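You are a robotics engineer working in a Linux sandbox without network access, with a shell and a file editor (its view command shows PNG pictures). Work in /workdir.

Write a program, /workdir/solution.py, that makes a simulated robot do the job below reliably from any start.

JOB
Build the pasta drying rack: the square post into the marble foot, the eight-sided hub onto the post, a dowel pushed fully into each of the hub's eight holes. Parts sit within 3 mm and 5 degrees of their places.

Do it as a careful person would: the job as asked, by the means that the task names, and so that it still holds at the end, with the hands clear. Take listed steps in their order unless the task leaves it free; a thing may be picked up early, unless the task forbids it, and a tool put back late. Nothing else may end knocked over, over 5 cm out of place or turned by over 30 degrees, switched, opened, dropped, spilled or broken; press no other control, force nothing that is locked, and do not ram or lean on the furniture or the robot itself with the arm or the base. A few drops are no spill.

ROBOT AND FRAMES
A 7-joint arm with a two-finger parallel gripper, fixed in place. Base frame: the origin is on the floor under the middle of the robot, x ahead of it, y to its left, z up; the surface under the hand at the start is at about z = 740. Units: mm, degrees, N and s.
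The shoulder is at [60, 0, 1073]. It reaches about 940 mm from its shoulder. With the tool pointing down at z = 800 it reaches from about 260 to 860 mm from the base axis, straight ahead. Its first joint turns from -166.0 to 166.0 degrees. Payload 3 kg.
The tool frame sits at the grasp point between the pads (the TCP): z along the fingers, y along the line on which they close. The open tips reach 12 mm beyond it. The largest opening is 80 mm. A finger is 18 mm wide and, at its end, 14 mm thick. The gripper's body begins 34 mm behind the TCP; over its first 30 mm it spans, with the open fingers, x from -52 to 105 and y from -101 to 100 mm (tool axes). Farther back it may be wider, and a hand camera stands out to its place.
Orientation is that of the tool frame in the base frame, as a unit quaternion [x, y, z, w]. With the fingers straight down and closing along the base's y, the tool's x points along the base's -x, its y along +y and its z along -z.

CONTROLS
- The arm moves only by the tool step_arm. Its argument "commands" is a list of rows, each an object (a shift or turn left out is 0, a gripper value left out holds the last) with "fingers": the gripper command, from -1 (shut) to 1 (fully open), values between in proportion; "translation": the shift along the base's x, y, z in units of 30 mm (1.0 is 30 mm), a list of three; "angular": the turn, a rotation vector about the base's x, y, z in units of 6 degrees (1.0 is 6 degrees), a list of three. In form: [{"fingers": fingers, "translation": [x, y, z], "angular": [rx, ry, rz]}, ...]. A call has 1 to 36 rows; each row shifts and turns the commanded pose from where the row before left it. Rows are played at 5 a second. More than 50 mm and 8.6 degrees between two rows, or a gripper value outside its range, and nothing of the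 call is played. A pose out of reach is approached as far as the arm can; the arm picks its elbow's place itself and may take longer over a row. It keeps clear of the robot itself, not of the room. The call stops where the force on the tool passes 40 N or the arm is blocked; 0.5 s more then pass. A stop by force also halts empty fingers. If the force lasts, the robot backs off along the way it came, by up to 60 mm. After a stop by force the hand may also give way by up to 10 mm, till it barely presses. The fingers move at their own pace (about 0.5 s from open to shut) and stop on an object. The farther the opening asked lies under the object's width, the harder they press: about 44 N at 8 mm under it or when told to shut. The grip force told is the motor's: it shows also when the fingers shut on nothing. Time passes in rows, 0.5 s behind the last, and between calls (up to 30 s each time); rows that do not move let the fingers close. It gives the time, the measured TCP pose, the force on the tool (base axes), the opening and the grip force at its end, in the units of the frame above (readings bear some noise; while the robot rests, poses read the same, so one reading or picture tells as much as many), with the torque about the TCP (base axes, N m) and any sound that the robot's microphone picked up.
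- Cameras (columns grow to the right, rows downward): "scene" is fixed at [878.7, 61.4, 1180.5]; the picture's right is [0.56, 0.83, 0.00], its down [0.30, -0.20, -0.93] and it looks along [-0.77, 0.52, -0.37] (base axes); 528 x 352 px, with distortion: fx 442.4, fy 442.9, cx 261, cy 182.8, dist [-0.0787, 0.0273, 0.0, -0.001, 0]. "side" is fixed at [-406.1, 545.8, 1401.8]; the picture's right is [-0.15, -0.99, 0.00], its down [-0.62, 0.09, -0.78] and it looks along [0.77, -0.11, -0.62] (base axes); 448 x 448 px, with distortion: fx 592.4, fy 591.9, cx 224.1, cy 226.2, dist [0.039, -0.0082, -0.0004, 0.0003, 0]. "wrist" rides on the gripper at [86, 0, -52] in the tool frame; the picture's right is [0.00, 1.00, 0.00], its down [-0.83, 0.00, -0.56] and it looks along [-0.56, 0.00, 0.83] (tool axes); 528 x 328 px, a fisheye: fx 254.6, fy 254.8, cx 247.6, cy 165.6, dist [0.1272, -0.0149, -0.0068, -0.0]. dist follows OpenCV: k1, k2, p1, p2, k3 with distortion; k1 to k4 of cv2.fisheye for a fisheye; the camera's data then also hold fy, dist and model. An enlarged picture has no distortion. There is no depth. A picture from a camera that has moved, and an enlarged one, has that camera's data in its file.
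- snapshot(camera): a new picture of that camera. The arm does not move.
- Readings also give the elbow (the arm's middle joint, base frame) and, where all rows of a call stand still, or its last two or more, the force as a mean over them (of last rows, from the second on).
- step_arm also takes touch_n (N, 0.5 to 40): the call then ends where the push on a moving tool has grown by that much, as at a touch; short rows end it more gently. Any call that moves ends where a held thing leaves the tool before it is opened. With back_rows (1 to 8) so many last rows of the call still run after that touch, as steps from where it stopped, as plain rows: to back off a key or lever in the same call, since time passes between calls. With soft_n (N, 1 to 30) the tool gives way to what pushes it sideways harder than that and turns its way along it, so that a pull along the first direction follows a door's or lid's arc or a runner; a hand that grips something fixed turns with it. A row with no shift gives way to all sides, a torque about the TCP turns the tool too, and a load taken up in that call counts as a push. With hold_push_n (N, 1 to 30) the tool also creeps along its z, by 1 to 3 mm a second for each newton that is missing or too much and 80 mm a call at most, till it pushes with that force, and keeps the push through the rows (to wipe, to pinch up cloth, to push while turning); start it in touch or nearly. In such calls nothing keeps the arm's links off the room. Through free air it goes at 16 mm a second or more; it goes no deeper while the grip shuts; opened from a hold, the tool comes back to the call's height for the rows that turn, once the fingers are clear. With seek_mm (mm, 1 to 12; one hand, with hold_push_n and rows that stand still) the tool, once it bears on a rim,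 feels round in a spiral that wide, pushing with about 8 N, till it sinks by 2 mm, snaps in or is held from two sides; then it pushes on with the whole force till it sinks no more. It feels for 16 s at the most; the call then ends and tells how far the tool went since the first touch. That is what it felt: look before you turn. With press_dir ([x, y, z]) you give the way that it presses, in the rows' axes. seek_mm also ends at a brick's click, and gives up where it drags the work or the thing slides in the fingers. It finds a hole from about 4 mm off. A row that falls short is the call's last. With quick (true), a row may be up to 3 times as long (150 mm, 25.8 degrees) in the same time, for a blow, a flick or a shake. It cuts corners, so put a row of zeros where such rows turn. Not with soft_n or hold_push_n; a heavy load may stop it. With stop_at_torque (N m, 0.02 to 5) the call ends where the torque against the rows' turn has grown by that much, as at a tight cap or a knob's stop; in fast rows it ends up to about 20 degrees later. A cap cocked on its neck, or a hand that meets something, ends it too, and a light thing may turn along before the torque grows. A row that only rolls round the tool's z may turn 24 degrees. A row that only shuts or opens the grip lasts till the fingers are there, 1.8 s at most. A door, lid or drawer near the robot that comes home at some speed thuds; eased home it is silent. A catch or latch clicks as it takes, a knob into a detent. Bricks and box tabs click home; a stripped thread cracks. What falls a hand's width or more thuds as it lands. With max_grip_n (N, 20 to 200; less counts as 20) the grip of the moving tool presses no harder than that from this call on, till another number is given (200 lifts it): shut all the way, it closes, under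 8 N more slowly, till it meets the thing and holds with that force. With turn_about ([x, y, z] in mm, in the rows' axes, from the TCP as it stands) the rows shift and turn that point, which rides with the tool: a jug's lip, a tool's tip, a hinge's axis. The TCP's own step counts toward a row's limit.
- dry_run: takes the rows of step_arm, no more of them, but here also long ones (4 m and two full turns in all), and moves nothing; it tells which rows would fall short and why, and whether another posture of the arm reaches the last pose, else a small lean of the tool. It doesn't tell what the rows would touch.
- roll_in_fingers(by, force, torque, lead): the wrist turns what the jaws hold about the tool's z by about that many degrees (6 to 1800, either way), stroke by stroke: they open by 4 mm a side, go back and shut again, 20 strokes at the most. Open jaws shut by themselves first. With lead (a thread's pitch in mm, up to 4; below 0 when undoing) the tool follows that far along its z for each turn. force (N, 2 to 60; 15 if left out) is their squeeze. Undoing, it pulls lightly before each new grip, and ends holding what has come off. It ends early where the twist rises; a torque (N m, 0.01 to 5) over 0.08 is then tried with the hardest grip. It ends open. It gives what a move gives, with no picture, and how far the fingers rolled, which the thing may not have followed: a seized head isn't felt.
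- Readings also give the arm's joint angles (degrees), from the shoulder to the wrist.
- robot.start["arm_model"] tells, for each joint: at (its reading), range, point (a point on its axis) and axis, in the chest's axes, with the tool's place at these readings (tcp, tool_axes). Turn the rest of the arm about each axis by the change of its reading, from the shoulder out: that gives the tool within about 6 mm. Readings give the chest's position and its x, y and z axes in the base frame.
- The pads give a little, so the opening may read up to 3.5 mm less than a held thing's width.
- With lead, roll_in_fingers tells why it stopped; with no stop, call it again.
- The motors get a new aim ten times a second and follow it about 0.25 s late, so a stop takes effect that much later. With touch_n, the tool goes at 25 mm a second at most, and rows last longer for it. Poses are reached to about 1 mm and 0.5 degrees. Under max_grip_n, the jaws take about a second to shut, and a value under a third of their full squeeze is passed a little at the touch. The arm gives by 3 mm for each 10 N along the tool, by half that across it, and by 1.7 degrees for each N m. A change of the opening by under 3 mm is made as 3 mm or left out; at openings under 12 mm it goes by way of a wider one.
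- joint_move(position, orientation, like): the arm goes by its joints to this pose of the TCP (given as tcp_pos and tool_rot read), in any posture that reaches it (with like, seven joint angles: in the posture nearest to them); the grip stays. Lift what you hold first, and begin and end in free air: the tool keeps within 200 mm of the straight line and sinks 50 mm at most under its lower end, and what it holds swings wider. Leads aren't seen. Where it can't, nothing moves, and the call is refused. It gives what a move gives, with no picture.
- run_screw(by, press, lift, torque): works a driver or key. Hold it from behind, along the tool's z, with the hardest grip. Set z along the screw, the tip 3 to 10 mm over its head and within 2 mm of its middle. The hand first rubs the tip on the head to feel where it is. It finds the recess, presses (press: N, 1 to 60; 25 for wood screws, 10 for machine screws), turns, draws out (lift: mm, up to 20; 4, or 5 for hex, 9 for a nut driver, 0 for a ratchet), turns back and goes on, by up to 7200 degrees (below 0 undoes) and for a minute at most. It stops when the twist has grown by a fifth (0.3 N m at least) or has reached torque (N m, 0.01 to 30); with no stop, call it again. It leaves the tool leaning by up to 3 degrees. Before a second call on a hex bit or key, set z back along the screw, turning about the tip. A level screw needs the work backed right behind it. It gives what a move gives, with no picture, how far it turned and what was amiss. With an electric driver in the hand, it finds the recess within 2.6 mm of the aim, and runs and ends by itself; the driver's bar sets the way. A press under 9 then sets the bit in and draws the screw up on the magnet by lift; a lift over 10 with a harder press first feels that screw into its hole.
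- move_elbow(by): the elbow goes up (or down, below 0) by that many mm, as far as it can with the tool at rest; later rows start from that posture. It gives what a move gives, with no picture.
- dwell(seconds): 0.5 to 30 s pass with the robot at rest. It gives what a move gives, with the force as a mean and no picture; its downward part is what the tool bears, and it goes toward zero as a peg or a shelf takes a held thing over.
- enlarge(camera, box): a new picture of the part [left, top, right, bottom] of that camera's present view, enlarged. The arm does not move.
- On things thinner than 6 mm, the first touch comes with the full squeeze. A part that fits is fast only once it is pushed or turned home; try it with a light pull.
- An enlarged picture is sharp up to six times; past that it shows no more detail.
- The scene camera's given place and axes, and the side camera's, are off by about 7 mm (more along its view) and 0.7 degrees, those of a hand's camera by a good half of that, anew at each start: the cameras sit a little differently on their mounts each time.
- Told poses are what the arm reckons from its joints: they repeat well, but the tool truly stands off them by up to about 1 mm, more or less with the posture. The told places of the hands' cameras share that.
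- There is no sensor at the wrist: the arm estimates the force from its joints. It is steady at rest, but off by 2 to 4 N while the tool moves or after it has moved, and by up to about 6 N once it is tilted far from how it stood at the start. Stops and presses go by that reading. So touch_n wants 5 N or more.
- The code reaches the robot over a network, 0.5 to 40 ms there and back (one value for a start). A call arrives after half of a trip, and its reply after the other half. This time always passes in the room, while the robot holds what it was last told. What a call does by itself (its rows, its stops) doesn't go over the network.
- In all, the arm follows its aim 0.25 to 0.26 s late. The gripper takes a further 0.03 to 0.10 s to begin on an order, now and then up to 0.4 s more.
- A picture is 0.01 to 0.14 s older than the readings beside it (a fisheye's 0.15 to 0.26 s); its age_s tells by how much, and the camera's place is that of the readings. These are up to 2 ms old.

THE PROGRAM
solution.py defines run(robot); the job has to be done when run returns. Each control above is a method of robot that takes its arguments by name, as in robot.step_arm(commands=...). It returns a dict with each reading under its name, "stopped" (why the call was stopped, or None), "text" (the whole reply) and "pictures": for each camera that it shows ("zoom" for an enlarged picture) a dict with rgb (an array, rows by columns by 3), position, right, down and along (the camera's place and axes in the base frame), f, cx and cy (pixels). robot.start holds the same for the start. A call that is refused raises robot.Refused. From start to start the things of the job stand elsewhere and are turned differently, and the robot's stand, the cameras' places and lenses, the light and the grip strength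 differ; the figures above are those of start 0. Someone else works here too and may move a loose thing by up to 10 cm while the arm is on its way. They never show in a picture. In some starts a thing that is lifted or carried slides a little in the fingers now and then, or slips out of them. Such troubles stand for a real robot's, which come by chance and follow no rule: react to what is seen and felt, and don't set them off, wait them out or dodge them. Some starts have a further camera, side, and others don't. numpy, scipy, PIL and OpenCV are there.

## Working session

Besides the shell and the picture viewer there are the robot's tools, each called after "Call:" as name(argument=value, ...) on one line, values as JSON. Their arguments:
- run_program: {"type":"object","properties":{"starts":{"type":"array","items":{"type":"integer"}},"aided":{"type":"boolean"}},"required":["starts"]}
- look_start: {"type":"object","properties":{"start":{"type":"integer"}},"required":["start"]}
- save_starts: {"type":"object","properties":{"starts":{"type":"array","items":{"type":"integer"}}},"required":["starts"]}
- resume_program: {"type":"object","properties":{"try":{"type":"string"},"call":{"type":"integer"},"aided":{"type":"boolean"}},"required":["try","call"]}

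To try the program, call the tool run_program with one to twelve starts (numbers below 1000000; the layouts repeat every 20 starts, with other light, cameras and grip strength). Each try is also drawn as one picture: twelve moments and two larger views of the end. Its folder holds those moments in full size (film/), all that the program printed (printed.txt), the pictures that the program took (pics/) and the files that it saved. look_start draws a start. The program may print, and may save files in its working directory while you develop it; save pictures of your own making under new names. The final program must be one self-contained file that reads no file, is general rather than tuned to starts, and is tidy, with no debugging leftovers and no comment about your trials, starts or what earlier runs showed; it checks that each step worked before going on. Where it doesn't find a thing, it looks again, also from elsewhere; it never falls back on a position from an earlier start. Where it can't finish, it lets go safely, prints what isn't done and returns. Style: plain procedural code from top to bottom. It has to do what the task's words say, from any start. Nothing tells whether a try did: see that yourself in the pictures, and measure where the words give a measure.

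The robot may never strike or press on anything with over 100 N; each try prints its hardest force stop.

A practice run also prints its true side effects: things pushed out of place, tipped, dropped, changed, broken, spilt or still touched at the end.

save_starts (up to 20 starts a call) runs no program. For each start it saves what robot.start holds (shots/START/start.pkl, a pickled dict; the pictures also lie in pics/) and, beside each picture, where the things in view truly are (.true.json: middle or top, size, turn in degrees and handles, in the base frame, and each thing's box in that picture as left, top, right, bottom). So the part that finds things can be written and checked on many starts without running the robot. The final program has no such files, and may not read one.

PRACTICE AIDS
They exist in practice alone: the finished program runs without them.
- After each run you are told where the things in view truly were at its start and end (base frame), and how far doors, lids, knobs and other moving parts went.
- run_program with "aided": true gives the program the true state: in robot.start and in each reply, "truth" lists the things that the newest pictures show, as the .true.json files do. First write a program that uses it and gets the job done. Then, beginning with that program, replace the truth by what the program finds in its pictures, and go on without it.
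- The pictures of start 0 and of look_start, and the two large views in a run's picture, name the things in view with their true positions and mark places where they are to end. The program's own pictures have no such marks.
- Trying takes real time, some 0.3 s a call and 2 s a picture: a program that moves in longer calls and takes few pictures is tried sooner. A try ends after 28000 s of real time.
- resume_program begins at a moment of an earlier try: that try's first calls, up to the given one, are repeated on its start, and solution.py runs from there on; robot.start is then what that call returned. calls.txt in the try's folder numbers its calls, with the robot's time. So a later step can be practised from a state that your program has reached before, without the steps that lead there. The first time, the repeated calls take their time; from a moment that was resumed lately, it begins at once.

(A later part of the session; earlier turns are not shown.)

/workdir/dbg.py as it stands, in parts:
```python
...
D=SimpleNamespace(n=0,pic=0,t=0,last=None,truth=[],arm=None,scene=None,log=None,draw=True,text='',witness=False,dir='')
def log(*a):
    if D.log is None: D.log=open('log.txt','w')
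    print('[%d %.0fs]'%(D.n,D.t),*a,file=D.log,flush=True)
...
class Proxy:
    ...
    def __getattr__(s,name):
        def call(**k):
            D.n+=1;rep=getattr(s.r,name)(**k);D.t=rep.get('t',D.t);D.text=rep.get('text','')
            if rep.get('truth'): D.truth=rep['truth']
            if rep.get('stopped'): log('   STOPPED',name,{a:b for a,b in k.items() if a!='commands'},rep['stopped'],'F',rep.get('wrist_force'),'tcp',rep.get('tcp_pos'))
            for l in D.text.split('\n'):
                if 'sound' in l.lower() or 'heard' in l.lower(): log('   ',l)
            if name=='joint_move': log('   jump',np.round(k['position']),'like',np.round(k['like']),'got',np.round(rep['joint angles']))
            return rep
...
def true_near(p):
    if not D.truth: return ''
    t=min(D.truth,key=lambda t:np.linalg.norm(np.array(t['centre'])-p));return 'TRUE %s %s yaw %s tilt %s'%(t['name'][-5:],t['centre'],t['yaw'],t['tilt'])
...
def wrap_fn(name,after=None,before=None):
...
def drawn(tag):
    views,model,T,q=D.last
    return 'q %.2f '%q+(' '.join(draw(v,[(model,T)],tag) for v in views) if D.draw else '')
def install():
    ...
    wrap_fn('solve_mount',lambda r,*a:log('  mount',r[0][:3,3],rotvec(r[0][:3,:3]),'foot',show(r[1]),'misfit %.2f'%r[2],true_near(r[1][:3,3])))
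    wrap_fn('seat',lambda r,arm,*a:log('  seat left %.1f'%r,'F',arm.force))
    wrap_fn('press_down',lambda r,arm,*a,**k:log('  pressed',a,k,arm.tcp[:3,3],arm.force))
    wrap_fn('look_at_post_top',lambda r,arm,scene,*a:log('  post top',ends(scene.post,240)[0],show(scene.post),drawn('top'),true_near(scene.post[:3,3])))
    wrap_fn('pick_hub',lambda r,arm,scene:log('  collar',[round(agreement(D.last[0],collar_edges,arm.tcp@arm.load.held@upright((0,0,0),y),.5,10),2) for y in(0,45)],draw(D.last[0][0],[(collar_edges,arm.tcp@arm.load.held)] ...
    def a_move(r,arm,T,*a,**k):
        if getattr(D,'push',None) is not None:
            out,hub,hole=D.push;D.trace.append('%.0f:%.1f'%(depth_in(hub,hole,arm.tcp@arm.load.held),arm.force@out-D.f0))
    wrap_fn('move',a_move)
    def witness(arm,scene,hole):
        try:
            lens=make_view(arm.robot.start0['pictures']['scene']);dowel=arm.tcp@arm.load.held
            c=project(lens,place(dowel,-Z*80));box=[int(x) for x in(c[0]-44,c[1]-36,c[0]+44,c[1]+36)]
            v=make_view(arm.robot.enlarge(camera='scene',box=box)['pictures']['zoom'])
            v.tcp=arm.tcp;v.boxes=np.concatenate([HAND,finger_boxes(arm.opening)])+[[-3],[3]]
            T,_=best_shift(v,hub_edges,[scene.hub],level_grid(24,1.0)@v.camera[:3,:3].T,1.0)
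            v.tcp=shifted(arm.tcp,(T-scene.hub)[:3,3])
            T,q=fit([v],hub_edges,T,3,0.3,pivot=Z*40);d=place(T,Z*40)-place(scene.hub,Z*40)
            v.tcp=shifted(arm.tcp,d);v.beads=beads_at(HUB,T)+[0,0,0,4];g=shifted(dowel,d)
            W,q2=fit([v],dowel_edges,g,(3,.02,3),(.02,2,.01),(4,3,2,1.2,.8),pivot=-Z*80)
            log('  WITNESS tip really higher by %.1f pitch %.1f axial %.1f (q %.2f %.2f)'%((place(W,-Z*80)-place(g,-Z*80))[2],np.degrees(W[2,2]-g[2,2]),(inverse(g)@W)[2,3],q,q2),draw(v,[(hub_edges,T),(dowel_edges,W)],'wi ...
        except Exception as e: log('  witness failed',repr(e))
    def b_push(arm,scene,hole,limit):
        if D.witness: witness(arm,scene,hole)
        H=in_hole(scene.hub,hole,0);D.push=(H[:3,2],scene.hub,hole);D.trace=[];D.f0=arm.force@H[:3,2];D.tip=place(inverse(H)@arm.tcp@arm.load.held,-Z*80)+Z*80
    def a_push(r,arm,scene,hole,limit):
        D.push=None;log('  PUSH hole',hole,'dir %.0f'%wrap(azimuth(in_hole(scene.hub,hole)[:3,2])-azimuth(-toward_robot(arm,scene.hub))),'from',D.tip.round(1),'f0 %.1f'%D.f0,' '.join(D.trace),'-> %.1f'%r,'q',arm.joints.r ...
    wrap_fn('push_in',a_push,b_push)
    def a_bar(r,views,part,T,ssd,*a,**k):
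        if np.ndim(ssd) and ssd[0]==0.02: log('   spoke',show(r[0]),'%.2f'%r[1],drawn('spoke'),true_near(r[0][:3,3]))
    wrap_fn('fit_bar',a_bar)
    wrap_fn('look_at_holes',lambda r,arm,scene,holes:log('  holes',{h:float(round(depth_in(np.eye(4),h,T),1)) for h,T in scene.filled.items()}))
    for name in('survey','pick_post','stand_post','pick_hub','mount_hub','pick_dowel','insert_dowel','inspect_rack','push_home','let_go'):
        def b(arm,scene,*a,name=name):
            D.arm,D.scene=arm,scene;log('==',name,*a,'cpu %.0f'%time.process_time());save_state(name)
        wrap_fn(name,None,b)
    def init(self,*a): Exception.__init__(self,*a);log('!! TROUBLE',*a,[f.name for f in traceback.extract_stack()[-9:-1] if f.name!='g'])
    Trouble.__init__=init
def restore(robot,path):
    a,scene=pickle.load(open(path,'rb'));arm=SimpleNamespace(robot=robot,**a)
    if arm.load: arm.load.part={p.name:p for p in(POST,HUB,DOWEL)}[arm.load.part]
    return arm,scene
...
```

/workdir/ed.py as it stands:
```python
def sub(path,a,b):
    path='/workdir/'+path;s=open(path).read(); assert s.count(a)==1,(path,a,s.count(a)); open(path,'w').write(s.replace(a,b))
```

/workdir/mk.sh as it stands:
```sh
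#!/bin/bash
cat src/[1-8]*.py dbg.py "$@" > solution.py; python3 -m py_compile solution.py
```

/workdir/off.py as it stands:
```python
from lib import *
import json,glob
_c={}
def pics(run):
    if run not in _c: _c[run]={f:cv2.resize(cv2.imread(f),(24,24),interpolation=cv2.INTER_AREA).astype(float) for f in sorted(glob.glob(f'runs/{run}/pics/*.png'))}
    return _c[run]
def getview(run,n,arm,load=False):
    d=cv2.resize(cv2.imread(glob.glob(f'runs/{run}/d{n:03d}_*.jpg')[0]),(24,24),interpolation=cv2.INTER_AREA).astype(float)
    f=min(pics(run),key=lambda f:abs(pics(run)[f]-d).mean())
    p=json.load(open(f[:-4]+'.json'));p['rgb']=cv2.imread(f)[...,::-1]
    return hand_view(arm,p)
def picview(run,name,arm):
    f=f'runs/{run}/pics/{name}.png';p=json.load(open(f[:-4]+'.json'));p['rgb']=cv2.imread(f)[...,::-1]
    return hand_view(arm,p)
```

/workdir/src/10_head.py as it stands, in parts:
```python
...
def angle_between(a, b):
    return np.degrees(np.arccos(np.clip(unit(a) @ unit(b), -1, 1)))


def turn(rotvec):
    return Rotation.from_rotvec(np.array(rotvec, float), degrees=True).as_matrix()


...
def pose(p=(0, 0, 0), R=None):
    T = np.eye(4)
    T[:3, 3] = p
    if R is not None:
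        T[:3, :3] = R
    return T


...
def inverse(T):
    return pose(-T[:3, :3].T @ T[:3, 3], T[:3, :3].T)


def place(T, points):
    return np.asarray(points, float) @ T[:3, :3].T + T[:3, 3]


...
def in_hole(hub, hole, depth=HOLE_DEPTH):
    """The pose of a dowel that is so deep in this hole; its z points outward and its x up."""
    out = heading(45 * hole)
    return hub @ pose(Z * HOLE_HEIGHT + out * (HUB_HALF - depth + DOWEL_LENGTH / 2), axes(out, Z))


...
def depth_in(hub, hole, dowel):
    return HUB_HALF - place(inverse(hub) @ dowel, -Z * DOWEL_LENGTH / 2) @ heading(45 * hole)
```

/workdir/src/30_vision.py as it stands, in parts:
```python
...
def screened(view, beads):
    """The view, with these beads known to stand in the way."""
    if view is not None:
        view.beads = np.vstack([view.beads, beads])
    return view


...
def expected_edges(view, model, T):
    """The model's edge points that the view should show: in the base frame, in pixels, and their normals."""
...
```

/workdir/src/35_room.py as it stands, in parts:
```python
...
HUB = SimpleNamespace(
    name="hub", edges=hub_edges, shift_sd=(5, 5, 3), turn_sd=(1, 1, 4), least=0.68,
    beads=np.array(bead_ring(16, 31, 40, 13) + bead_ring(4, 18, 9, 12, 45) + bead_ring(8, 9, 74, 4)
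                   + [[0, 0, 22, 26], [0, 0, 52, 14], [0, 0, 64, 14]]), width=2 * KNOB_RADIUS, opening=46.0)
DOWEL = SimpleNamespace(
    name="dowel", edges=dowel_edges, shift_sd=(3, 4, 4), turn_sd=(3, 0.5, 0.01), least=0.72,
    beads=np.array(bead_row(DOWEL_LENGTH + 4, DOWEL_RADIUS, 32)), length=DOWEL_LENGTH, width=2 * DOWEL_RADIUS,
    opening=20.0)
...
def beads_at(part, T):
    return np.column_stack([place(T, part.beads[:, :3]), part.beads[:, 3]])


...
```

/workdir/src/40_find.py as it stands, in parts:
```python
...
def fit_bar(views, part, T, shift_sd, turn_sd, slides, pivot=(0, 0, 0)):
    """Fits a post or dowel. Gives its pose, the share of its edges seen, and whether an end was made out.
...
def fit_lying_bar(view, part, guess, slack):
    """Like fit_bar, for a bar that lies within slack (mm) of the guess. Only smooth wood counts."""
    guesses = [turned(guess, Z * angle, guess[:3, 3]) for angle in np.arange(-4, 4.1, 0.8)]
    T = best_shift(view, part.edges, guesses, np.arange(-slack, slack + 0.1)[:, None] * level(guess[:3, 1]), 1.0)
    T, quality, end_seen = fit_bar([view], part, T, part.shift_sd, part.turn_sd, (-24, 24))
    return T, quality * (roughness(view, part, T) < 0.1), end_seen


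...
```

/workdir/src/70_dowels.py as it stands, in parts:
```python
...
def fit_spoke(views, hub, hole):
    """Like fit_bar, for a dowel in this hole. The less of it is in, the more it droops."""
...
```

```bash
cd /workdir && python3 - <<'E'
from ed import sub
sub('src/40_find.py','T) < 0.1), end_seen','T) < 0.2), end_seen')
s=open('dbg.py').read()
a=s.index('    def witness');b=s.index('    def b_push')
s=s[:a]+s[b:]
s=s.replace("        if D.witness: witness(arm,scene,hole)\n","")
s=s.replace("'-> %.1f'%r,","'->',r,").replace("wrap_fn('move',a_move)","wrap_fn('glide',a_move)")
a=s.index('    def a_bar');b=s.index("    for name in('survey'")
s=s[:a]+'''    def a_spoke(r,views,hub,hole):
        D.last=(views,spoke_edges,r[0],r[1]);log('   spoke',hole,'depth %.1f droop %.1f end %d'%(depth_in(hub,hole,r[0]),-np.degrees(r[0][2,2]),r[2]),drawn('spoke'),true_near(r[0][:3,3]))
    wrap_fn('fit_spoke',a_spoke)
    wrap_fn('inspect_rack',lambda r,arm,scene:log('  holes',{h:float(round(depth_in(np.eye(4),h,T),1)) for h,T in scene.filled.items()}))
    def a_flb(r,view,part,*a): D.last=([view],part.edges,r[0],r[1]*(1 if r[2] else -1))
    wrap_fn('fit_lying_bar',a_flb)
    def a_fb(r,views,part,*a,**k): D.last=(views,part.edges,r[0],r[1]*(1 if r[2] else -1))
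    wrap_fn('fit_bar',a_fb)
'''+s[b:]
s=s.replace("log('!! TROUBLE',*a,[f.name for f in traceback.extract_stack()[-9:-1] if f.name!='g'])","log('!! TROUBLE',*a,[f.name for f in traceback.extract_stack()[-9:-1] if f.name!='g'],drawn('trouble') if D.last else '')")
s=s.replace("if rep.get('truth'): D.truth=rep['truth']","""if rep.get('truth'):
                D.truth=rep['truth']""")
open('dbg.py','w').write(s)
E
cat > t14.py <<'E'
from off import *
run='018_start3'
arm,scene=restore(None,f'runs/{run}/state_0512_inspect_rack.pkl')
arm2,_=restore(None,f'runs/{run}/state_0599_inspect_rack.pkl');arm2.load=None
hub=pose([259.9,626.8,957.4],turn(Z*36.5))
for h in range(8):
    vs=[screened(getview(run,114+h,arm),beads_at(HUB,hub)),screened(getview(run,149+h,arm2),beads_at(HUB,hub))]
    n=[len(expected_edges(v,spoke_edges,in_hole(hub,h))[0]) for v in vs]
    vs=[v for v,k in zip(vs,n) if k>50]
    T,q,e=fit_spoke(vs,hub,h);print(h,n,'depth %.1f droop %.1f q %.2f end %d'%(depth_in(hub,h,T),-np.degrees(T[2,2]),q,e),T[:3,3].round(1))
arm,scene=restore(None,f'runs/{run}/state_0445_insert_dowel.pkl')
vs=[getview(run,n,arm) for n in (104,105)]
for v in vs: v.beads=v.beads[:0]
before=vs[0].tcp@arm.load.held;g=Z*inverse(arm.load.held)[2,3]
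T,q,e=fit_bar(vs,DOWEL,before,(4,.5,4),(.5,4,.01),(-15,15),g);print(q,e,place(inverse(vs[0].tcp)@T,-Z*80),angle_between(before[:3,2],T[:3,2]))
E
python3 t14.py; ./mk.sh
```

```text
0 [135, 135] depth 21.7 droop 2.2 q 0.99 end 1 [338.8 685.3 995.3]
1 [135, 135] depth 21.6 droop 2.2 q 0.91 end 1 [274.6 724.  995.5]
2 [135, 135] depth 22.8 droop 2.1 q 0.84 end 1 [202.3 704.9 996. ]
3 [130, 135] depth 22.1 droop 1.7 q 0.99 end 1 [163.1 641.1 994.9]
4 [27, 135] depth 22.1 droop 2.0 q 1.00 end 1 [181.1 568.8 996. ]
5 [135, 55] depth 10.5 droop 6.6 q 1.00 end 1 [244.6 518.9 989.5]
6 [14, 51] depth 22.0 droop 2.5 q 1.00 end 0 [317.3 547.4 995.2]
7 [135, 135] depth 22.0 droop 2.3 q 0.96 end 1 [356.8 612.5 994.8]
0.9310344827586207 True [-52.82   0.84   6.26] 9.354388737326108
```

Call:
run_program(starts=[5,6,7,8,9,10,11,12,13,14,15,18], aided=true)

```text
start 5: the program ran to its end; ended at 736 s after 481 calls; force stops 0; side effects: none; picture: runs/019_start5/film.png
truly, at the start (base frame, mm): marble foot middle [269.0, 630.0, 767.0], turned -46.0 degrees; square post middle [410.0, 722.0, 752.0], turned -43.0 degrees; eight-sided hub middle [247.0, 443.0, 779.0], turned 138.0 degrees; dowel middle [371.0, 337.0, 758.0], turned 49.0 degrees; dowel middle [393.0, 362.0, 758.0], turned 49.0 degrees; dowel middle [416.0, 388.0, 758.0], turned 49.0 degrees; dowel middle [438.0, 414.0, 758.0], turned 49.0 degrees; dowel middle [460.0, 440.0, 758.0], turned 49.0 degrees; dowel middle [482.0, 465.0, 758.0], turned 49.0 degrees; dowel middle [504.0, 491.0, 758.0], turned 49.0 degrees; dowel middle [526.0, 517.0, 758.0], turned 49.0 degrees; whey pan middle [544.0, 290.0, 751.0], turned 45.0 degrees; curd mould middle [615.0, 149.0, 773.0], turned 45.0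 degrees; dowel rest middle [449.0, 427.0, 749.0], turned -41.0 degrees; follower disc middle [700.0, 234.0, 754.0], turned 45.0 degrees
truly, at the end (base frame, mm): marble foot middle [269.0, 629.0, 767.0], turned -46.0 degrees; square post middle [269.0, 629.0, 866.0], turned 44.0 degrees; eight-sided hub middle [269.0, 629.0, 997.0], turned 134.0 degrees; dowel middle [337.0, 559.0, 995.0], turned 59.0 degrees; dowel middle [267.0, 531.0, 995.0], turned 15.0 degrees; dowel middle [367.0, 628.0, 995.0], turned 107.0 degrees; dowel middle [198.0, 561.0, 995.0], turned -31.0 degrees; dowel middle [339.0, 698.0, 996.0], turned 153.0 degrees; dowel middle [270.0, 728.0, 996.0], turned -163.0 degrees; dowel middle [171.0, 632.0, 995.0], turned -76.0 degrees; dowel middle [201.0, 700.0, 995.0], turned -120.0 degrees
truly, parts that move: brown mailer right inner wall turns from 90 (shut) to 0 (open) degrees: 0 at the start, 0 to 0 on the way, 0 at the end; brown mailer right wall top turns from 90 (shut) to 0 (open) degrees: 0 at the start, 0 to 0 on the way, 0 at the end; brown mailer right outer wall turns from 90 (shut) to 0 (open) degrees: -0 at the start, -0 to -0 on the way, -0 at the end; brown mailer right back ear turns from 90 (shut) to 0 (open) degrees: 0 at the start, 0 to 0 on the way, 0 at the end; brown mailer right front ear turns from 90 (shut) to 0 (open) degrees: -0 at the start, -0 to -0 on the way, -0 at the end; brown mailer right lid wing turns from 90 (shut) to 0 (open) degrees: 0 at the start, 0 to 0 on the way, 0 at the end
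The rack is built.

start 6: the program ran to its end; ended at 846 s after 557 calls; force stops 0; side effects: none; picture: runs/019_start6/film.png
truly, at the start (base frame, mm): marble foot middle [370.0, 541.0, 767.0], turned -50.0 degrees; square post middle [541.0, 615.0, 752.0], turned -50.0 degrees; eight-sided hub middle [217.0, 461.0, 779.0], turned -98.0 degrees; dowel middle [394.0, 262.0, 758.0], turned 47.0 degrees; dowel middle [417.0, 286.0, 758.0], turned 47.0 degrees; dowel middle [440.0, 311.0, 758.0], turned 47.0 degrees; dowel middle [463.0, 336.0, 758.0], turned 47.0 degrees; dowel middle [486.0, 361.0, 758.0], turned 47.0 degrees; dowel middle [510.0, 386.0, 758.0], turned 47.0 degrees; dowel middle [533.0, 411.0, 758.0], turned 47.0 degrees; dowel middle [556.0, 436.0, 758.0], turned 47.0 degrees; dowel rest middle [475.0, 349.0, 749.0], turned -43.0 degrees; whey pan middle [615.0, 219.0, 751.0], turned 45.0 degrees
truly, at the end (base frame, mm): marble foot middle [370.0, 541.0, 767.0], turned -51.0 degrees; square post middle [370.0, 541.0, 866.0], turned 129.0 degrees; eight-sided hub middle [370.0, 541.0, 997.0], turned -141.0 degrees; dowel middle [360.0, 444.0, 996.0], turned 16.0 degrees; dowel middle [433.0, 466.0, 995.0], turned 54.0 degrees; dowel middle [468.0, 532.0, 995.0], turned 101.0 degrees; dowel middle [294.0, 479.0, 995.0], turned -36.0 degrees; dowel middle [445.0, 604.0, 995.0], turned 145.0 degrees; dowel middle [378.0, 639.0, 995.0], turned -168.0 degrees; dowel middle [272.0, 551.0, 995.0], turned -81.0 degrees; dowel middle [307.0, 616.0, 996.0], turned -77.0 degrees
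truly, parts that move: brown mailer right inner wall turns from 90 (shut) to 0 (open) degrees: 0 at the start, 0 to 0 on the way, 0 at the end; brown mailer right wall top turns from 90 (shut) to 0 (open) degrees: 0 at the start, 0 to 0 on the way, 0 at the end; brown mailer right outer wall turns from 90 (shut) to 0 (open) degrees: -0 at the start, -0 to -0 on the way, -0 at the end; brown mailer right front ear turns from 90 (shut) to 0 (open) degrees: -0 at the start, -0 to -0 on the way, -0 at the end; brown mailer right back ear turns from 90 (shut) to 0 (open) degrees: 0 at the start, 0 to 0 on the way, 0 at the end; brown mailer right lid wing turns from 90 (shut) to 0 (open) degrees: 0 at the start, 0 to 0 on the way, 0 at the end
Trouble: the post didn't go into the foot.
The rack is built.

start 7: the program ran to its end; ended at 752 s after 492 calls; force stops 0; side effects: none; picture: runs/019_start7/film.png
truly, at the start (base frame, mm): marble foot middle [319.0, 624.0, 767.0], turned -51.0 degrees; square post middle [479.0, 655.0, 752.0], turned -47.0 degrees; eight-sided hub middle [207.0, 510.0, 779.0], turned -52.0 degrees; dowel middle [312.0, 362.0, 758.0], turned 37.0 degrees; dowel middle [339.0, 382.0, 758.0], turned 37.0 degrees; dowel middle [367.0, 403.0, 758.0], turned 37.0 degrees; dowel middle [394.0, 423.0, 758.0], turned 37.0 degrees; dowel middle [421.0, 444.0, 758.0], turned 37.0 degrees; dowel middle [448.0, 464.0, 758.0], turned 37.0 degrees; dowel middle [475.0, 485.0, 758.0], turned 37.0 degrees; dowel middle [502.0, 505.0, 758.0], turned 37.0 degrees; curd mould middle [615.0, 148.0, 773.0], turned 45.0 degrees; whey pan middle [544.0, 290.0, 751.0], turned 45.0 degrees; follower disc middle [700.0, 233.0, 754.0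], turned 45.0 degrees; dowel rest middle [408.0, 434.0, 749.0], turned -53.0 degrees
truly, at the end (base frame, mm): marble foot middle [319.0, 624.0, 767.0], turned -51.0 degrees; square post middle [319.0, 624.0, 866.0], turned 129.0 degrees; eight-sided hub middle [319.0, 624.0, 997.0], turned -51.0 degrees; dowel middle [308.0, 527.0, 996.0], turned 27.0 degrees; dowel middle [381.0, 548.0, 995.0], turned 55.0 degrees; dowel middle [416.0, 614.0, 995.0], turned 100.0 degrees; dowel middle [242.0, 563.0, 995.0], turned -36.0 degrees; dowel middle [394.0, 687.0, 995.0], turned 144.0 degrees; dowel middle [221.0, 635.0, 995.0], turned -81.0 degrees; dowel middle [328.0, 722.0, 995.0], turned -170.0 degrees; dowel middle [257.0, 700.0, 995.0], turned -125.0 degrees
truly, parts that move: brown mailer right inner wall turns from 90 (shut) to 0 (open) degrees: 0 at the start, 0 to 0 on the way, 0 at the end; brown mailer right wall top turns from 90 (shut) to 0 (open) degrees: 0 at the start, 0 to 0 on the way, 0 at the end; brown mailer right outer wall turns from 90 (shut) to 0 (open) degrees: -0 at the start, -0 to -0 on the way, -0 at the end; brown mailer right back ear turns from 90 (shut) to 0 (open) degrees: 0 at the start, 0 to 0 on the way, 0 at the end; brown mailer right front ear turns from 90 (shut) to 0 (open) degrees: -0 at the start, -0 to -0 on the way, -0 at the end; brown mailer right lid wing turns from 90 (shut) to 0 (open) degrees: 0 at the start, 0 to 0 on the way, 0 at the end
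The rack is built.

start 8: the program ran to its end; ended at 698 s after 461 calls; force stops 0; side effects: none; picture: runs/019_start8/film.png
truly, at the start (base frame, mm): marble foot middle [324.0, 492.0, 767.0], turned -38.0 degrees; square post middle [473.0, 523.0, 752.0], turned -38.0 degrees; eight-sided hub middle [152.0, 403.0, 779.0], turned 20.0 degrees; dowel middle [350.0, 213.0, 758.0], turned 43.0 degrees; dowel middle [375.0, 236.0, 758.0], turned 43.0 degrees; dowel middle [399.0, 260.0, 758.0], turned 43.0 degrees; dowel middle [424.0, 283.0, 758.0], turned 43.0 degrees; dowel middle [449.0, 306.0, 758.0], turned 43.0 degrees; dowel middle [474.0, 330.0, 758.0], turned 43.0 degrees; dowel middle [498.0, 353.0, 758.0], turned 43.0 degrees; dowel middle [523.0, 376.0, 758.0], turned 43.0 degrees; brown mailer right front ear middle [20.0, 542.0, 741.0], turned to -0.0 degrees (shut 90.0, open 0.0); brown mailer right inner wall middle [131.0, 554.0, 741.0], turned to 0.0 degrees (shut 90.0, open 0.0); brown mailer right wall top middle [109.0, 576.0, 741.0], turned to 0.0 degrees (shut 90.0, open 0.0); brown mailer right outer wall middle [86.0, 599.0, 741.0], turned to -0.0 degrees (shut 90.0, open 0.0); brown mailer front wall middle [-66.0, 627.0, 741.0], turned to 0.0 degrees (shut 90.0, open 0.0)
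truly, at the end (base frame, mm): marble foot middle [324.0, 492.0, 767.0], turned -38.0 degrees; square post middle [324.0, 492.0, 866.0], turned 142.0 degrees; eight-sided hub middle [324.0, 492.0, 997.0], turned -38.0 degrees; dowel middle [337.0, 395.0, 996.0], turned 12.0 degrees; dowel middle [402.0, 432.0, 995.0], turned 67.0 degrees; dowel middle [264.0, 415.0, 995.0], turned -23.0 degrees; dowel middle [421.0, 504.0, 995.0], turned 112.0 degrees; dowel middle [312.0, 589.0, 995.0], turned -158.0 degrees; dowel middle [384.0, 570.0, 995.0], turned 157.0 degrees; dowel middle [227.0, 479.0, 995.0], turned -66.0 degrees; dowel middle [246.0, 552.0, 995.0], turned -111.0 degrees
truly, parts that move: brown mailer right front ear turns from 90 (shut) to 0 (open) degrees: -0 at the start, -0 to -0 on the way, -0 at the end; brown mailer right inner wall turns from 90 (shut) to 0 (open) degrees: 0 at the start, 0 to 0 on the way, 0 at the end; brown mailer right wall top turns from 90 (shut) to 0 (open) degrees: 0 at the start, 0 to 0 on the way, 0 at the end; brown mailer right outer wall turns from 90 (shut) to 0 (open) degrees: -0 at the start, -0 to -0 on the way, -0 at the end; brown mailer front wall turns from 90 (shut) to 0 (open) degrees: 0 at the start, 0 to 0 on the way, 0 at the end; brown mailer right back ear turns from 90 (shut) to 0 (open) degrees: 0 at the start, 0 to 0 on the way, 0 at the end; brown mailer right lid wing turns from 90 (shut) to 0 (open) degrees: 0 at the start, 0 to 0 on the way, 0 at the end
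The rack is built.

start 9: the program ran to its end; ended at 934 s after 878 calls; force stops 0; side effects: none; picture: runs/019_start9/film.png
truly, at the start (base frame, mm): marble foot middle [380.0, 639.0, 767.0], turned -45.0 degrees; square post middle [531.0, 705.0, 752.0], turned -42.0 degrees; eight-sided hub middle [215.0, 576.0, 779.0], turned -58.0 degrees; dowel middle [389.0, 377.0, 758.0], turned 49.0 degrees; dowel middle [411.0, 402.0, 758.0], turned 49.0 degrees; dowel middle [434.0, 428.0, 758.0], turned 49.0 degrees; dowel middle [456.0, 453.0, 758.0], turned 49.0 degrees; dowel middle [478.0, 479.0, 758.0], turned 49.0 degrees; dowel middle [501.0, 504.0, 758.0], turned 49.0 degrees; dowel middle [523.0, 530.0, 758.0], turned 49.0 degrees; dowel middle [546.0, 555.0, 758.0], turned 49.0 degrees; dowel rest middle [468.0, 467.0, 749.0], turned -41.0 degrees; brown mailer right inner wall middle [202.0, 695.0, 741.0], turned to 0.0 degrees (shut 90.0, open 0.0); brown mailer right wall top middle [180.0, 717.0, 741.0], turned to 0.0 degrees (shut 90.0, open 0.0)
truly, at the end (base frame, mm): marble foot middle [380.0, 639.0, 767.0], turned -45.0 degrees; square post middle [380.0, 639.0, 866.0], turned 135.0 degrees; eight-sided hub middle [380.0, 639.0, 997.0], turned -45.0 degrees; dowel middle [388.0, 377.0, 758.0], turned 49.0 degrees; dowel middle [411.0, 402.0, 758.0], turned 49.0 degrees; dowel middle [380.0, 541.0, 995.0], turned 16.0 degrees; dowel middle [449.0, 570.0, 995.0], turned 59.0 degrees; dowel middle [478.0, 639.0, 996.0], turned 108.0 degrees; dowel middle [311.0, 570.0, 995.0], turned -27.0 degrees; dowel middle [282.0, 640.0, 995.0], turned -76.0 degrees; dowel middle [311.0, 709.0, 996.0], turned 13.0 degrees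; dowel rest middle [468.0, 467.0, 749.0], turned -41.0 degrees
truly, parts that move: brown mailer right inner wall turns from 90 (shut) to 0 (open) degrees: 0 at the start, 0 to 0 on the way, 0 at the end; brown mailer right wall top turns from 90 (shut) to 0 (open) degrees: 0 at the start, 0 to 0 on the way, 0 at the end; brown mailer right outer wall turns from 90 (shut) to 0 (open) degrees: -0 at the start, -0 to -0 on the way, -0 at the end; brown mailer right back ear turns from 90 (shut) to 0 (open) degrees: 0 at the start, 0 to 0 on the way, 0 at the end; brown mailer right front ear turns from 90 (shut) to 0 (open) degrees: -0 at the start, -0 to -0 on the way, -0 at the end; brown mailer right lid wing turns from 90 (shut) to 0 (open) degrees: 0 at the start, 0 to 0 on the way, 0 at the end; brown mailer front wall turns from 90 (shut) to 0 (open) degrees: 0 at the start, 0 to 0 on the way, 0 at the end
Trouble: the post didn't go into the foot.
Trouble: the post didn't go into the foot.
Trouble: no dowel lies where the hand can grip it.
Trouble: no dowel lies where the hand can grip it.
Trouble: no dowel lies where the hand can grip it.
Trouble: no dowel lies where the hand can grip it.
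Trouble: no dowel lies where the hand can grip it.
Trouble: no dowel lies where the hand can grip it.
Trouble: no dowel lies where the hand can grip it.
Trouble: no dowel lies where the hand can grip it.
Trouble: no dowel lies where the hand can grip it.
Trouble: no dowel lies where the hand can grip it.
Not done: 2 holes have no dowel.

start 10: the program ran to its end; ended at 734 s after 484 calls; force stops 0; side effects: none; picture: runs/019_start10/film.png
truly, at the start (base frame, mm): marble foot middle [309.0, 564.0, 767.0], turned -47.0 degrees; square post middle [427.0, 646.0, 752.0], turned -49.0 degrees; eight-sided hub middle [195.0, 451.0, 779.0], turned 118.0 degrees; dowel middle [303.0, 306.0, 758.0], turned 40.0 degrees; dowel middle [330.0, 328.0, 758.0], turned 40.0 degrees; dowel middle [356.0, 349.0, 758.0], turned 40.0 degrees; dowel middle [382.0, 371.0, 758.0], turned 40.0 degrees; dowel middle [408.0, 393.0, 758.0], turned 40.0 degrees; dowel middle [434.0, 415.0, 758.0], turned 40.0 degrees; dowel middle [460.0, 437.0, 758.0], turned 40.0 degrees; dowel middle [486.0, 458.0, 758.0], turned 40.0 degrees; dowel rest middle [395.0, 383.0, 749.0], turned -50.0 degrees; brown mailer right inner wall middle [131.0, 624.0, 741.0], turned to 0.0 degrees (shut 90.0, open 0.0)
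truly, at the end (base frame, mm): marble foot middle [309.0, 564.0, 767.0], turned -47.0 degrees; square post middle [309.0, 564.0, 866.0], turned 133.0 degrees; eight-sided hub middle [309.0, 564.0, 997.0], turned 133.0 degrees; dowel middle [305.0, 466.0, 995.0], turned 13.0 degrees; dowel middle [375.0, 493.0, 995.0], turned 57.0 degrees; dowel middle [237.0, 497.0, 995.0], turned -31.0 degrees; dowel middle [407.0, 561.0, 995.0], turned 104.0 degrees; dowel middle [380.0, 631.0, 995.0], turned 149.0 degrees; dowel middle [211.0, 568.0, 995.0], turned -77.0 degrees; dowel middle [312.0, 662.0, 995.0], turned -168.0 degrees; dowel middle [242.0, 636.0, 996.0], turned -83.0 degrees
truly, parts that move: brown mailer right inner wall turns from 90 (shut) to 0 (open) degrees: 0 at the start, 0 to 0 on the way, 0 at the end; brown mailer right wall top turns from 90 (shut) to 0 (open) degrees: 0 at the start, 0 to 0 on the way, 0 at the end; brown mailer right outer wall turns from 90 (shut) to 0 (open) degrees: -0 at the start, -0 to -0 on the way, -0 at the end; brown mailer right back ear turns from 90 (shut) to 0 (open) degrees: 0 at the start, 0 to 0 on the way, 0 at the end; brown mailer right lid wing turns from 90 (shut) to 0 (open) degrees: 0 at the start, 0 to 0 on the way, 0 at the end; brown mailer right front ear turns from 90 (shut) to 0 (open) degrees: -0 at the start, -0 to -0 on the way, -0 at the end
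The rack is built.

start 11: the program ran to its end; ended at 723 s after 473 calls; force stops 0; side effects: none; picture: runs/019_start11/film.png
truly, at the start (base frame, mm): marble foot middle [186.0, 573.0, 767.0], turned -40.0 degrees; square post middle [350.0, 670.0, 752.0], turned -44.0 degrees; eight-sided hub middle [98.0, 441.0, 779.0], turned 61.0 degrees; dowel middle [263.0, 304.0, 758.0], turned 48.0 degrees; dowel middle [286.0, 329.0, 758.0], turned 48.0 degrees; dowel middle [309.0, 354.0, 758.0], turned 48.0 degrees; dowel middle [331.0, 379.0, 758.0], turned 48.0 degrees; dowel middle [354.0, 404.0, 758.0], turned 48.0 degrees; dowel middle [377.0, 430.0, 758.0], turned 48.0 degrees; dowel middle [400.0, 455.0, 758.0], turned 48.0 degrees; dowel middle [423.0, 480.0, 758.0], turned 48.0 degrees; whey pan middle [438.0, 255.0, 751.0], turned 45.0 degrees; curd mould middle [509.0, 113.0, 773.0], turned 45.0 degrees; follower disc middle [594.0, 198.0, 754.0], turned 45.0 degrees; dowel rest middle [343.0, 393.0, 749.0], turned -42.0 degrees; press base middle [640.0, 435.0, 856.0], turned 45.0 degrees
truly, at the end (base frame, mm): marble foot middle [186.0, 573.0, 767.0], turned -40.0 degrees; square post middle [186.0, 573.0, 866.0], turned 140.0 degrees; eight-sided hub middle [186.0, 573.0, 997.0], turned 50.0 degrees; dowel middle [195.0, 475.0, 996.0], turned 10.0 degrees; dowel middle [262.0, 510.0, 995.0], turned 65.0 degrees; dowel middle [284.0, 582.0, 995.0], turned 109.0 degrees; dowel middle [123.0, 498.0, 995.0], turned -26.0 degrees; dowel middle [249.0, 648.0, 995.0], turned 153.0 degrees; dowel middle [88.0, 565.0, 995.0], turned -72.0 degrees; dowel middle [177.0, 671.0, 995.0], turned -161.0 degrees; dowel middle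 [111.0, 635.0, 995.0], turned -114.0 degrees
truly, parts that move: brown mailer right inner wall turns from 90 (shut) to 0 (open) degrees: 0 at the start, 0 to 0 on the way, 0 at the end; brown mailer right wall top turns from 90 (shut) to 0 (open) degrees: 0 at the start, 0 to 0 on the way, 0 at the end; brown mailer right outer wall turns from 90 (shut) to 0 (open) degrees: -0 at the start, -0 to -0 on the way, -0 at the end; brown mailer right back ear turns from 90 (shut) to 0 (open) degrees: 0 at the start, 0 to 0 on the way, 0 at the end; brown mailer right front ear turns from 90 (shut) to 0 (open) degrees: -0 at the start, -0 to -0 on the way, -0 at the end; brown mailer right lid wing turns from 90 (shut) to 0 (open) degrees: 0 at the start, 0 to 0 on the way, 0 at the end
The rack is built.

start 12: the program ran to its end; ended at 849 s after 939 calls; force stops 0; side effects: none; picture: runs/019_start12/film.png
truly, at the start (base frame, mm): marble foot middle [261.0, 665.0, 767.0], turned -153.0 degrees; square post middle [373.0, 750.0, 752.0], turned -36.0 degrees; eight-sided hub middle [179.0, 508.0, 779.0], turned 120.0 degrees; dowel middle [278.0, 393.0, 758.0], turned 37.0 degrees; dowel middle [305.0, 413.0, 758.0], turned 37.0 degrees; dowel middle [332.0, 433.0, 758.0], turned 37.0 degrees; dowel middle [360.0, 454.0, 758.0], turned 37.0 degrees; dowel middle [387.0, 474.0, 758.0], turned 37.0 degrees; dowel middle [414.0, 494.0, 758.0], turned 37.0 degrees; dowel middle [442.0, 514.0, 758.0], turned 37.0 degrees; dowel middle [469.0, 535.0, 758.0], turned 37.0 degrees; dowel rest middle [374.0, 464.0, 749.0], turned -53.0 degrees; whey pan middle [509.0, 325.0, 751.0], turned 45.0 degrees; brown mailer right inner wall middle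 [96.0, 730.0, 741.0], turned to 0.0 degrees (shut 90.0, open 0.0)
truly, at the end (base frame, mm): marble foot middle [261.0, 664.0, 767.0], turned -153.0 degrees; square post middle [260.0, 664.0, 866.0], turned 117.0 degrees; eight-sided hub middle [261.0, 664.0, 997.0], turned 117.0 degrees; dowel middle [277.0, 392.0, 758.0], turned 37.0 degrees; dowel middle [305.0, 577.0, 995.0], turned 41.0 degrees; dowel middle [230.0, 571.0, 995.0], turned -3.0 degrees; dowel middle [354.0, 634.0, 995.0], turned 85.0 degrees; dowel middle [348.0, 709.0, 995.0], turned 131.0 degrees; dowel middle [173.0, 620.0, 995.0], turned -48.0 degrees; dowel middle [290.0, 758.0, 995.0], turned 175.0 degrees; dowel middle [167.0, 694.0, 995.0], turned -94.0 degrees; dowel rest middle [372.0, 463.0, 749.0], turned -53.0 degrees
truly, parts that move: brown mailer right inner wall turns from 90 (shut) to 0 (open) degrees: 0 at the start, 0 to 0 on the way, 0 at the end; brown mailer right wall top turns from 90 (shut) to 0 (open) degrees: 0 at the start, 0 to 0 on the way, 0 at the end; brown mailer right outer wall turns from 90 (shut) to 0 (open) degrees: -0 at the start, -0 to -0 on the way, -0 at the end; brown mailer right back ear turns from 90 (shut) to 0 (open) degrees: 0 at the start, 0 to 0 on the way, 0 at the end; brown mailer right front ear turns from 90 (shut) to 0 (open) degrees: -0 at the start, -0 to -0 on the way, -0 at the end; brown mailer right lid wing turns from 90 (shut) to 0 (open) degrees: 0 at the start, 0 to 0 on the way, 0 at the end
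Trouble: no dowel lies where the hand can grip it.
Trouble: no dowel lies where the hand can grip it.
Trouble: no dowel lies where the hand can grip it.
Trouble: no dowel lies where the hand can grip it.
Trouble: no dowel lies where the hand can grip it.
Trouble: no dowel lies where the hand can grip it.
Trouble: no dowel lies where the hand can grip it.
Trouble: no dowel lies where the hand can grip it.
Trouble: no dowel lies where the hand can grip it.
Trouble: no dowel lies where the hand can grip it.
Trouble: no dowel lies where the hand can grip it.
Trouble: no dowel lies where the hand can grip it.
Not done: 1 holes have no dowel.

start 13: the program ran to its end; ended at 1506 s after 1115 calls; force stops 0; side effects: none; picture: runs/019_start13/film.png
truly, at the start (base frame, mm): marble foot middle [388.0, 641.0, 767.0], turned 50.0 degrees; square post middle [515.0, 712.0, 752.0], turned -41.0 degrees; eight-sided hub middle [225.0, 543.0, 779.0], turned -14.0 degrees; dowel middle [384.0, 356.0, 758.0], turned 39.0 degrees; dowel middle [410.0, 377.0, 758.0], turned 39.0 degrees; dowel middle [436.0, 399.0, 758.0], turned 39.0 degrees; dowel middle [463.0, 420.0, 758.0], turned 39.0 degrees; dowel middle [489.0, 442.0, 758.0], turned 39.0 degrees; dowel middle [515.0, 464.0, 758.0], turned 39.0 degrees; dowel middle [541.0, 485.0, 758.0], turned 39.0 degrees; dowel middle [568.0, 507.0, 758.0], turned 39.0 degrees; whey pan middle [615.0, 290.0, 751.0], turned 45.0 degrees; dowel rest middle [476.0, 432.0, 749.0], turned -51.0 degrees; curd mould middle [686.0, 148.0, 773.0], turned 45.0 degrees
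truly, at the end (base frame, mm): marble foot middle [388.0, 640.0, 767.0], turned 50.0 degrees; square post middle [388.0, 640.0, 866.0], turned 140.0 degrees; eight-sided hub middle [388.0, 640.0, 997.0], turned -40.0 degrees; dowel middle [385.0, 359.0, 758.0], turned 39.0 degrees; dowel middle [412.0, 381.0, 758.0], turned 39.0 degrees; dowel middle [396.0, 542.0, 995.0], turned 20.0 degrees; dowel middle [463.0, 577.0, 995.0], turned 64.0 degrees; dowel middle [485.0, 648.0, 996.0], turned 111.0 degrees; dowel middle [324.0, 565.0, 995.0], turned -25.0 degrees; dowel middle [290.0, 632.0, 995.0], turned -70.0 degrees; dowel middle [312.0, 703.0, 996.0], turned -114.0 degrees; dowel rest middle [478.0, 434.0, 749.0], turned -51.0 degrees
truly, parts that move: brown mailer right inner wall turns from 90 (shut) to 0 (open) degrees: 0 at the start, 0 to 0 on the way, 0 at the end; brown mailer right wall top turns from 90 (shut) to 0 (open) degrees: 0 at the start, 0 to 0 on the way, 0 at the end; brown mailer right outer wall turns from 90 (shut) to 0 (open) degrees: -0 at the start, -0 to -0 on the way, -0 at the end; brown mailer right back ear turns from 90 (shut) to 0 (open) degrees: 0 at the start, 0 to 0 on the way, 0 at the end; brown mailer right front ear turns from 90 (shut) to 0 (open) degrees: -0 at the start, -0 to -0 on the way, -0 at the end; brown mailer right lid wing turns from 90 (shut) to 0 (open) degrees: 0 at the start, 0 to 0 on the way, 0 at the end
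Trouble: the post didn't go into the foot.
Trouble: the post didn't go into the foot.
Trouble: the post didn't go into the foot.
Trouble: the post didn't go into the foot.
Trouble: the post didn't go into the foot.
Trouble: the post didn't go into the foot.
Trouble: the post didn't go into the foot.
Trouble: no dowel lies where the hand can grip it.
Trouble: no dowel lies where the hand can grip it.
Trouble: no dowel lies where the hand can grip it.
Trouble: no dowel lies where the hand can grip it.
Trouble: no dowel lies where the hand can grip it.
Not done: 2 holes have no dowel.

start 14: the program ran to its end; ended at 820 s after 541 calls; force stops 0; side effects: none; picture: runs/019_start14/film.png
truly, at the start (base frame, mm): marble foot middle [306.0, 636.0, 767.0], turned -50.0 degrees; square post middle [464.0, 683.0, 752.0], turned -36.0 degrees; eight-sided hub middle [204.0, 517.0, 779.0], turned -161.0 degrees; dowel middle [366.0, 346.0, 758.0], turned 53.0 degrees; dowel middle [386.0, 373.0, 758.0], turned 53.0 degrees; dowel middle [407.0, 400.0, 758.0], turned 53.0 degrees; dowel middle [427.0, 427.0, 758.0], turned 53.0 degrees; dowel middle [447.0, 455.0, 758.0], turned 53.0 degrees; dowel middle [468.0, 482.0, 758.0], turned 53.0 degrees; dowel middle [488.0, 509.0, 758.0], turned 53.0 degrees; dowel middle [508.0, 537.0, 758.0], turned 53.0 degrees; brown mailer right inner wall middle [131.0, 695.0, 741.0], turned to 0.0 degrees (shut 90.0, open 0.0); brown mailer right wall top middle [109.0, 717.0, 741.0], turned to 0.0 degrees (shut 90.0, open 0.0); brown mailer right front ear middle [20.0, 684.0, 741.0], turned to -0.0 degrees (shut 90.0, open 0.0); brown mailer right outer wall middle [86.0, 740.0, 741.0], turned to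 -0.0 degrees (shut 90.0, open 0.0); dowel rest middle [438.0, 442.0, 749.0], turned -37.0 degrees
truly, at the end (base frame, mm): marble foot middle [306.0, 636.0, 767.0], turned -50.0 degrees; square post middle [306.0, 636.0, 866.0], turned 40.0 degrees; eight-sided hub middle [306.0, 636.0, 997.0], turned -140.0 degrees; dowel middle [298.0, 538.0, 996.0], turned 118.0 degrees; dowel middle [369.0, 561.0, 995.0], turned 51.0 degrees; dowel middle [404.0, 628.0, 996.0], turned 103.0 degrees; dowel middle [231.0, 573.0, 995.0], turned -37.0 degrees; dowel middle [381.0, 699.0, 995.0], turned 144.0 degrees; dowel middle [314.0, 734.0, 995.0], turned -171.0 degrees; dowel middle [208.0, 644.0, 995.0], turned -80.0 degrees; dowel middle [243.0, 711.0, 995.0], turned -124.0 degrees
truly, parts that move: brown mailer right inner wall turns from 90 (shut) to 0 (open) degrees: 0 at the start, 0 to 0 on the way, 0 at the end; brown mailer right wall top turns from 90 (shut) to 0 (open) degrees: 0 at the start, 0 to 0 on the way, 0 at the end; brown mailer right front ear turns from 90 (shut) to 0 (open) degrees: -0 at the start, -0 to -0 on the way, -0 at the end; brown mailer right outer wall turns from 90 (shut) to 0 (open) degrees: -0 at the start, -0 to -0 on the way, -0 at the end; brown mailer right back ear turns from 90 (shut) to 0 (open) degrees: 0 at the start, 0 to 0 on the way, 0 at the end; brown mailer right lid wing turns from 90 (shut) to 0 (open) degrees: 0 at the start, 0 to 0 on the way, 0 at the end
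Not done: 1 dowels may not be fully in.

start 15: the program ran to its end; ended at 743 s after 813 calls; force stops 0; side effects: none; picture: runs/019_start15/film.png
truly, at the start (base frame, mm): marble foot middle [340.0, 675.0, 767.0], turned -125.0 degrees; square post middle [465.0, 764.0, 752.0], turned -45.0 degrees; eight-sided hub middle [222.0, 557.0, 779.0], turned -50.0 degrees; dowel middle [384.0, 392.0, 758.0], turned 45.0 degrees; dowel middle [408.0, 416.0, 758.0], turned 45.0 degrees; dowel middle [432.0, 440.0, 758.0], turned 45.0 degrees; dowel middle [456.0, 464.0, 758.0], turned 45.0 degrees; dowel middle [480.0, 488.0, 758.0], turned 45.0 degrees; dowel middle [504.0, 512.0, 758.0], turned 45.0 degrees; dowel middle [529.0, 536.0, 758.0], turned 45.0 degrees; dowel middle [553.0, 560.0, 758.0], turned 45.0 degrees; curd mould middle [651.0, 184.0, 773.0], turned 45.0 degrees; whey pan middle [580.0, 325.0, 751.0], turned 45.0 degrees; follower disc middle [735.0, 269.0, 754.0], turned 45.0 degrees; dowel rest middle [469.0, 476.0, 749.0], turned -45.0 degrees
truly, at the end (base frame, mm): marble foot middle [340.0, 675.0, 767.0], turned -126.0 degrees; square post middle [340.0, 675.0, 866.0], turned 54.0 degrees; eight-sided hub middle [339.0, 673.0, 997.0], turned -36.0 degrees; dowel middle [383.0, 390.0, 758.0], turned 45.0 degrees; dowel middle [407.0, 414.0, 758.0], turned 45.0 degrees; dowel middle [355.0, 576.0, 994.0], turned 27.0 degrees; dowel middle [419.0, 616.0, 995.0], turned 68.0 degrees; dowel middle [436.0, 689.0, 997.0], turned 108.0 degrees; dowel middle [282.0, 593.0, 993.0], turned -8.0 degrees; dowel middle [242.0, 657.0, 994.0], turned -51.0 degrees; dowel middle [259.0, 730.0, 996.0], turned -107.0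 degrees
truly, parts that move: brown mailer right inner wall turns from 90 (shut) to 0 (open) degrees: 0 at the start, 0 to 0 on the way, 0 at the end; brown mailer right wall top turns from 90 (shut) to 0 (open) degrees: 0 at the start, 0 to 0 on the way, 0 at the end; brown mailer right outer wall turns from 90 (shut) to 0 (open) degrees: -0 at the start, -0 to -0 on the way, -0 at the end; brown mailer right back ear turns from 90 (shut) to 0 (open) degrees: 0 at the start, 0 to 0 on the way, 0 at the end; brown mailer right front ear turns from 90 (shut) to 0 (open) degrees: -0 at the start, -0 to -0 on the way, -0 at the end; brown mailer right lid wing turns from 90 (shut) to 0 (open) degrees: 0 at the start, 0 to 0 on the way, 0 at the end
Trouble: no dowel lies where the hand can grip it.
Trouble: no dowel lies where the hand can grip it.
Trouble: no dowel lies where the hand can grip it.
Trouble: no dowel lies where the hand can grip it.
Trouble: no dowel lies where the hand can grip it.
Trouble: no dowel lies where the hand can grip it.
Trouble: no dowel lies where the hand can grip it.
Trouble: no dowel lies where the hand can grip it.
Trouble: no dowel lies where the hand can grip it.
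Trouble: no dowel lies where the hand can grip it.
Trouble: no dowel lies where the hand can grip it.
Trouble: no dowel lies where the hand can grip it.
Not done: 2 holes have no dowel.

start 18: the program ran to its end; ended at 1021 s after 1185 calls; force stops 0; side effects: none; picture: runs/019_start18/film.png
truly, at the start (base frame, mm): marble foot middle [353.0, 679.0, 767.0], turned -50.0 degrees; square post middle [487.0, 716.0, 752.0], turned -41.0 degrees; eight-sided hub middle [278.0, 511.0, 779.0], turned -154.0 degrees; dowel middle [386.0, 392.0, 758.0], turned 53.0 degrees; dowel middle [406.0, 419.0, 758.0], turned 53.0 degrees; dowel middle [427.0, 446.0, 758.0], turned 53.0 degrees; dowel middle [447.0, 473.0, 758.0], turned 53.0 degrees; dowel middle [467.0, 501.0, 758.0], turned 53.0 degrees; dowel middle [488.0, 528.0, 758.0], turned 53.0 degrees; dowel middle [508.0, 555.0, 758.0], turned 53.0 degrees; dowel middle [529.0, 582.0, 758.0], turned 53.0 degrees; brown mailer right front ear middle [55.0, 719.0, 741.0], turned to -0.0 degrees (shut 90.0, open 0.0); brown mailer front wall middle [-31.0, 804.0, 741.0], turned to 0.0 degrees (shut 90.0, open 0.0); brown mailer right inner wall middle [167.0, 730.0, 741.0], turned to 0.0 degrees (shut 90.0, open 0.0); brown mailer right wall top middle [144.0, 753.0, 741.0], turned to 0.0 degrees (shut 90.0, open 0.0)
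truly, at the end (base frame, mm): marble foot middle [353.0, 679.0, 767.0], turned -50.0 degrees; square post middle [353.0, 679.0, 866.0], turned 130.0 degrees; eight-sided hub middle [353.0, 679.0, 997.0], turned -140.0 degrees; dowel middle [385.0, 390.0, 758.0], turned 53.0 degrees; dowel middle [405.0, 417.0, 758.0], turned 53.0 degrees; dowel middle [416.0, 604.0, 995.0], turned 54.0 degrees; dowel middle [343.0, 581.0, 995.0], turned 12.0 degrees; dowel middle [450.0, 670.0, 996.0], turned 98.0 degrees; dowel middle [277.0, 616.0, 994.0], turned -36.0 degrees; dowel middle [255.0, 689.0, 995.0], turned -94.0 degrees; dowel middle [289.0, 754.0, 996.0], turned -125.0 degrees
truly, parts that move: brown mailer right front ear turns from 90 (shut) to 0 (open) degrees: -0 at the start, -0 to -0 on the way, -0 at the end; brown mailer front wall turns from 90 (shut) to 0 (open) degrees: 0 at the start, 0 to 0 on the way, 0 at the end; brown mailer right inner wall turns from 90 (shut) to 0 (open) degrees: 0 at the start, 0 to 0 on the way, 0 at the end; brown mailer right wall top turns from 90 (shut) to 0 (open) degrees: 0 at the start, 0 to 0 on the way, 0 at the end; brown mailer right outer wall turns from 90 (shut) to 0 (open) degrees: -0 at the start, -0 to -0 on the way, -0 at the end; brown mailer right back ear turns from 90 (shut) to 0 (open) degrees: 0 at the start, 0 to 0 on the way, 0 at the end; brown mailer right lid wing turns from 90 (shut) to 0 (open) degrees: 0 at the start, 0 to 0 on the way, 0 at the end
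Trouble: the dowel slipped out of the fingers.
Trouble: no dowel lies where the hand can grip it.
Trouble: no dowel lies where the hand can grip it.
Trouble: no dowel lies where the hand can grip it.
Trouble: no dowel lies where the hand can grip it.
Trouble: no dowel lies where the hand can grip it.
Trouble: no dowel lies where the hand can grip it.
Trouble: no dowel lies where the hand can grip it.
Trouble: no dowel lies where the hand can grip it.
Trouble: no dowel lies where the hand can grip it.
Trouble: no dowel lies where the hand can grip it.
Trouble: no dowel lies where the hand can grip it.
Not done: 2 holes have no dowel.
```

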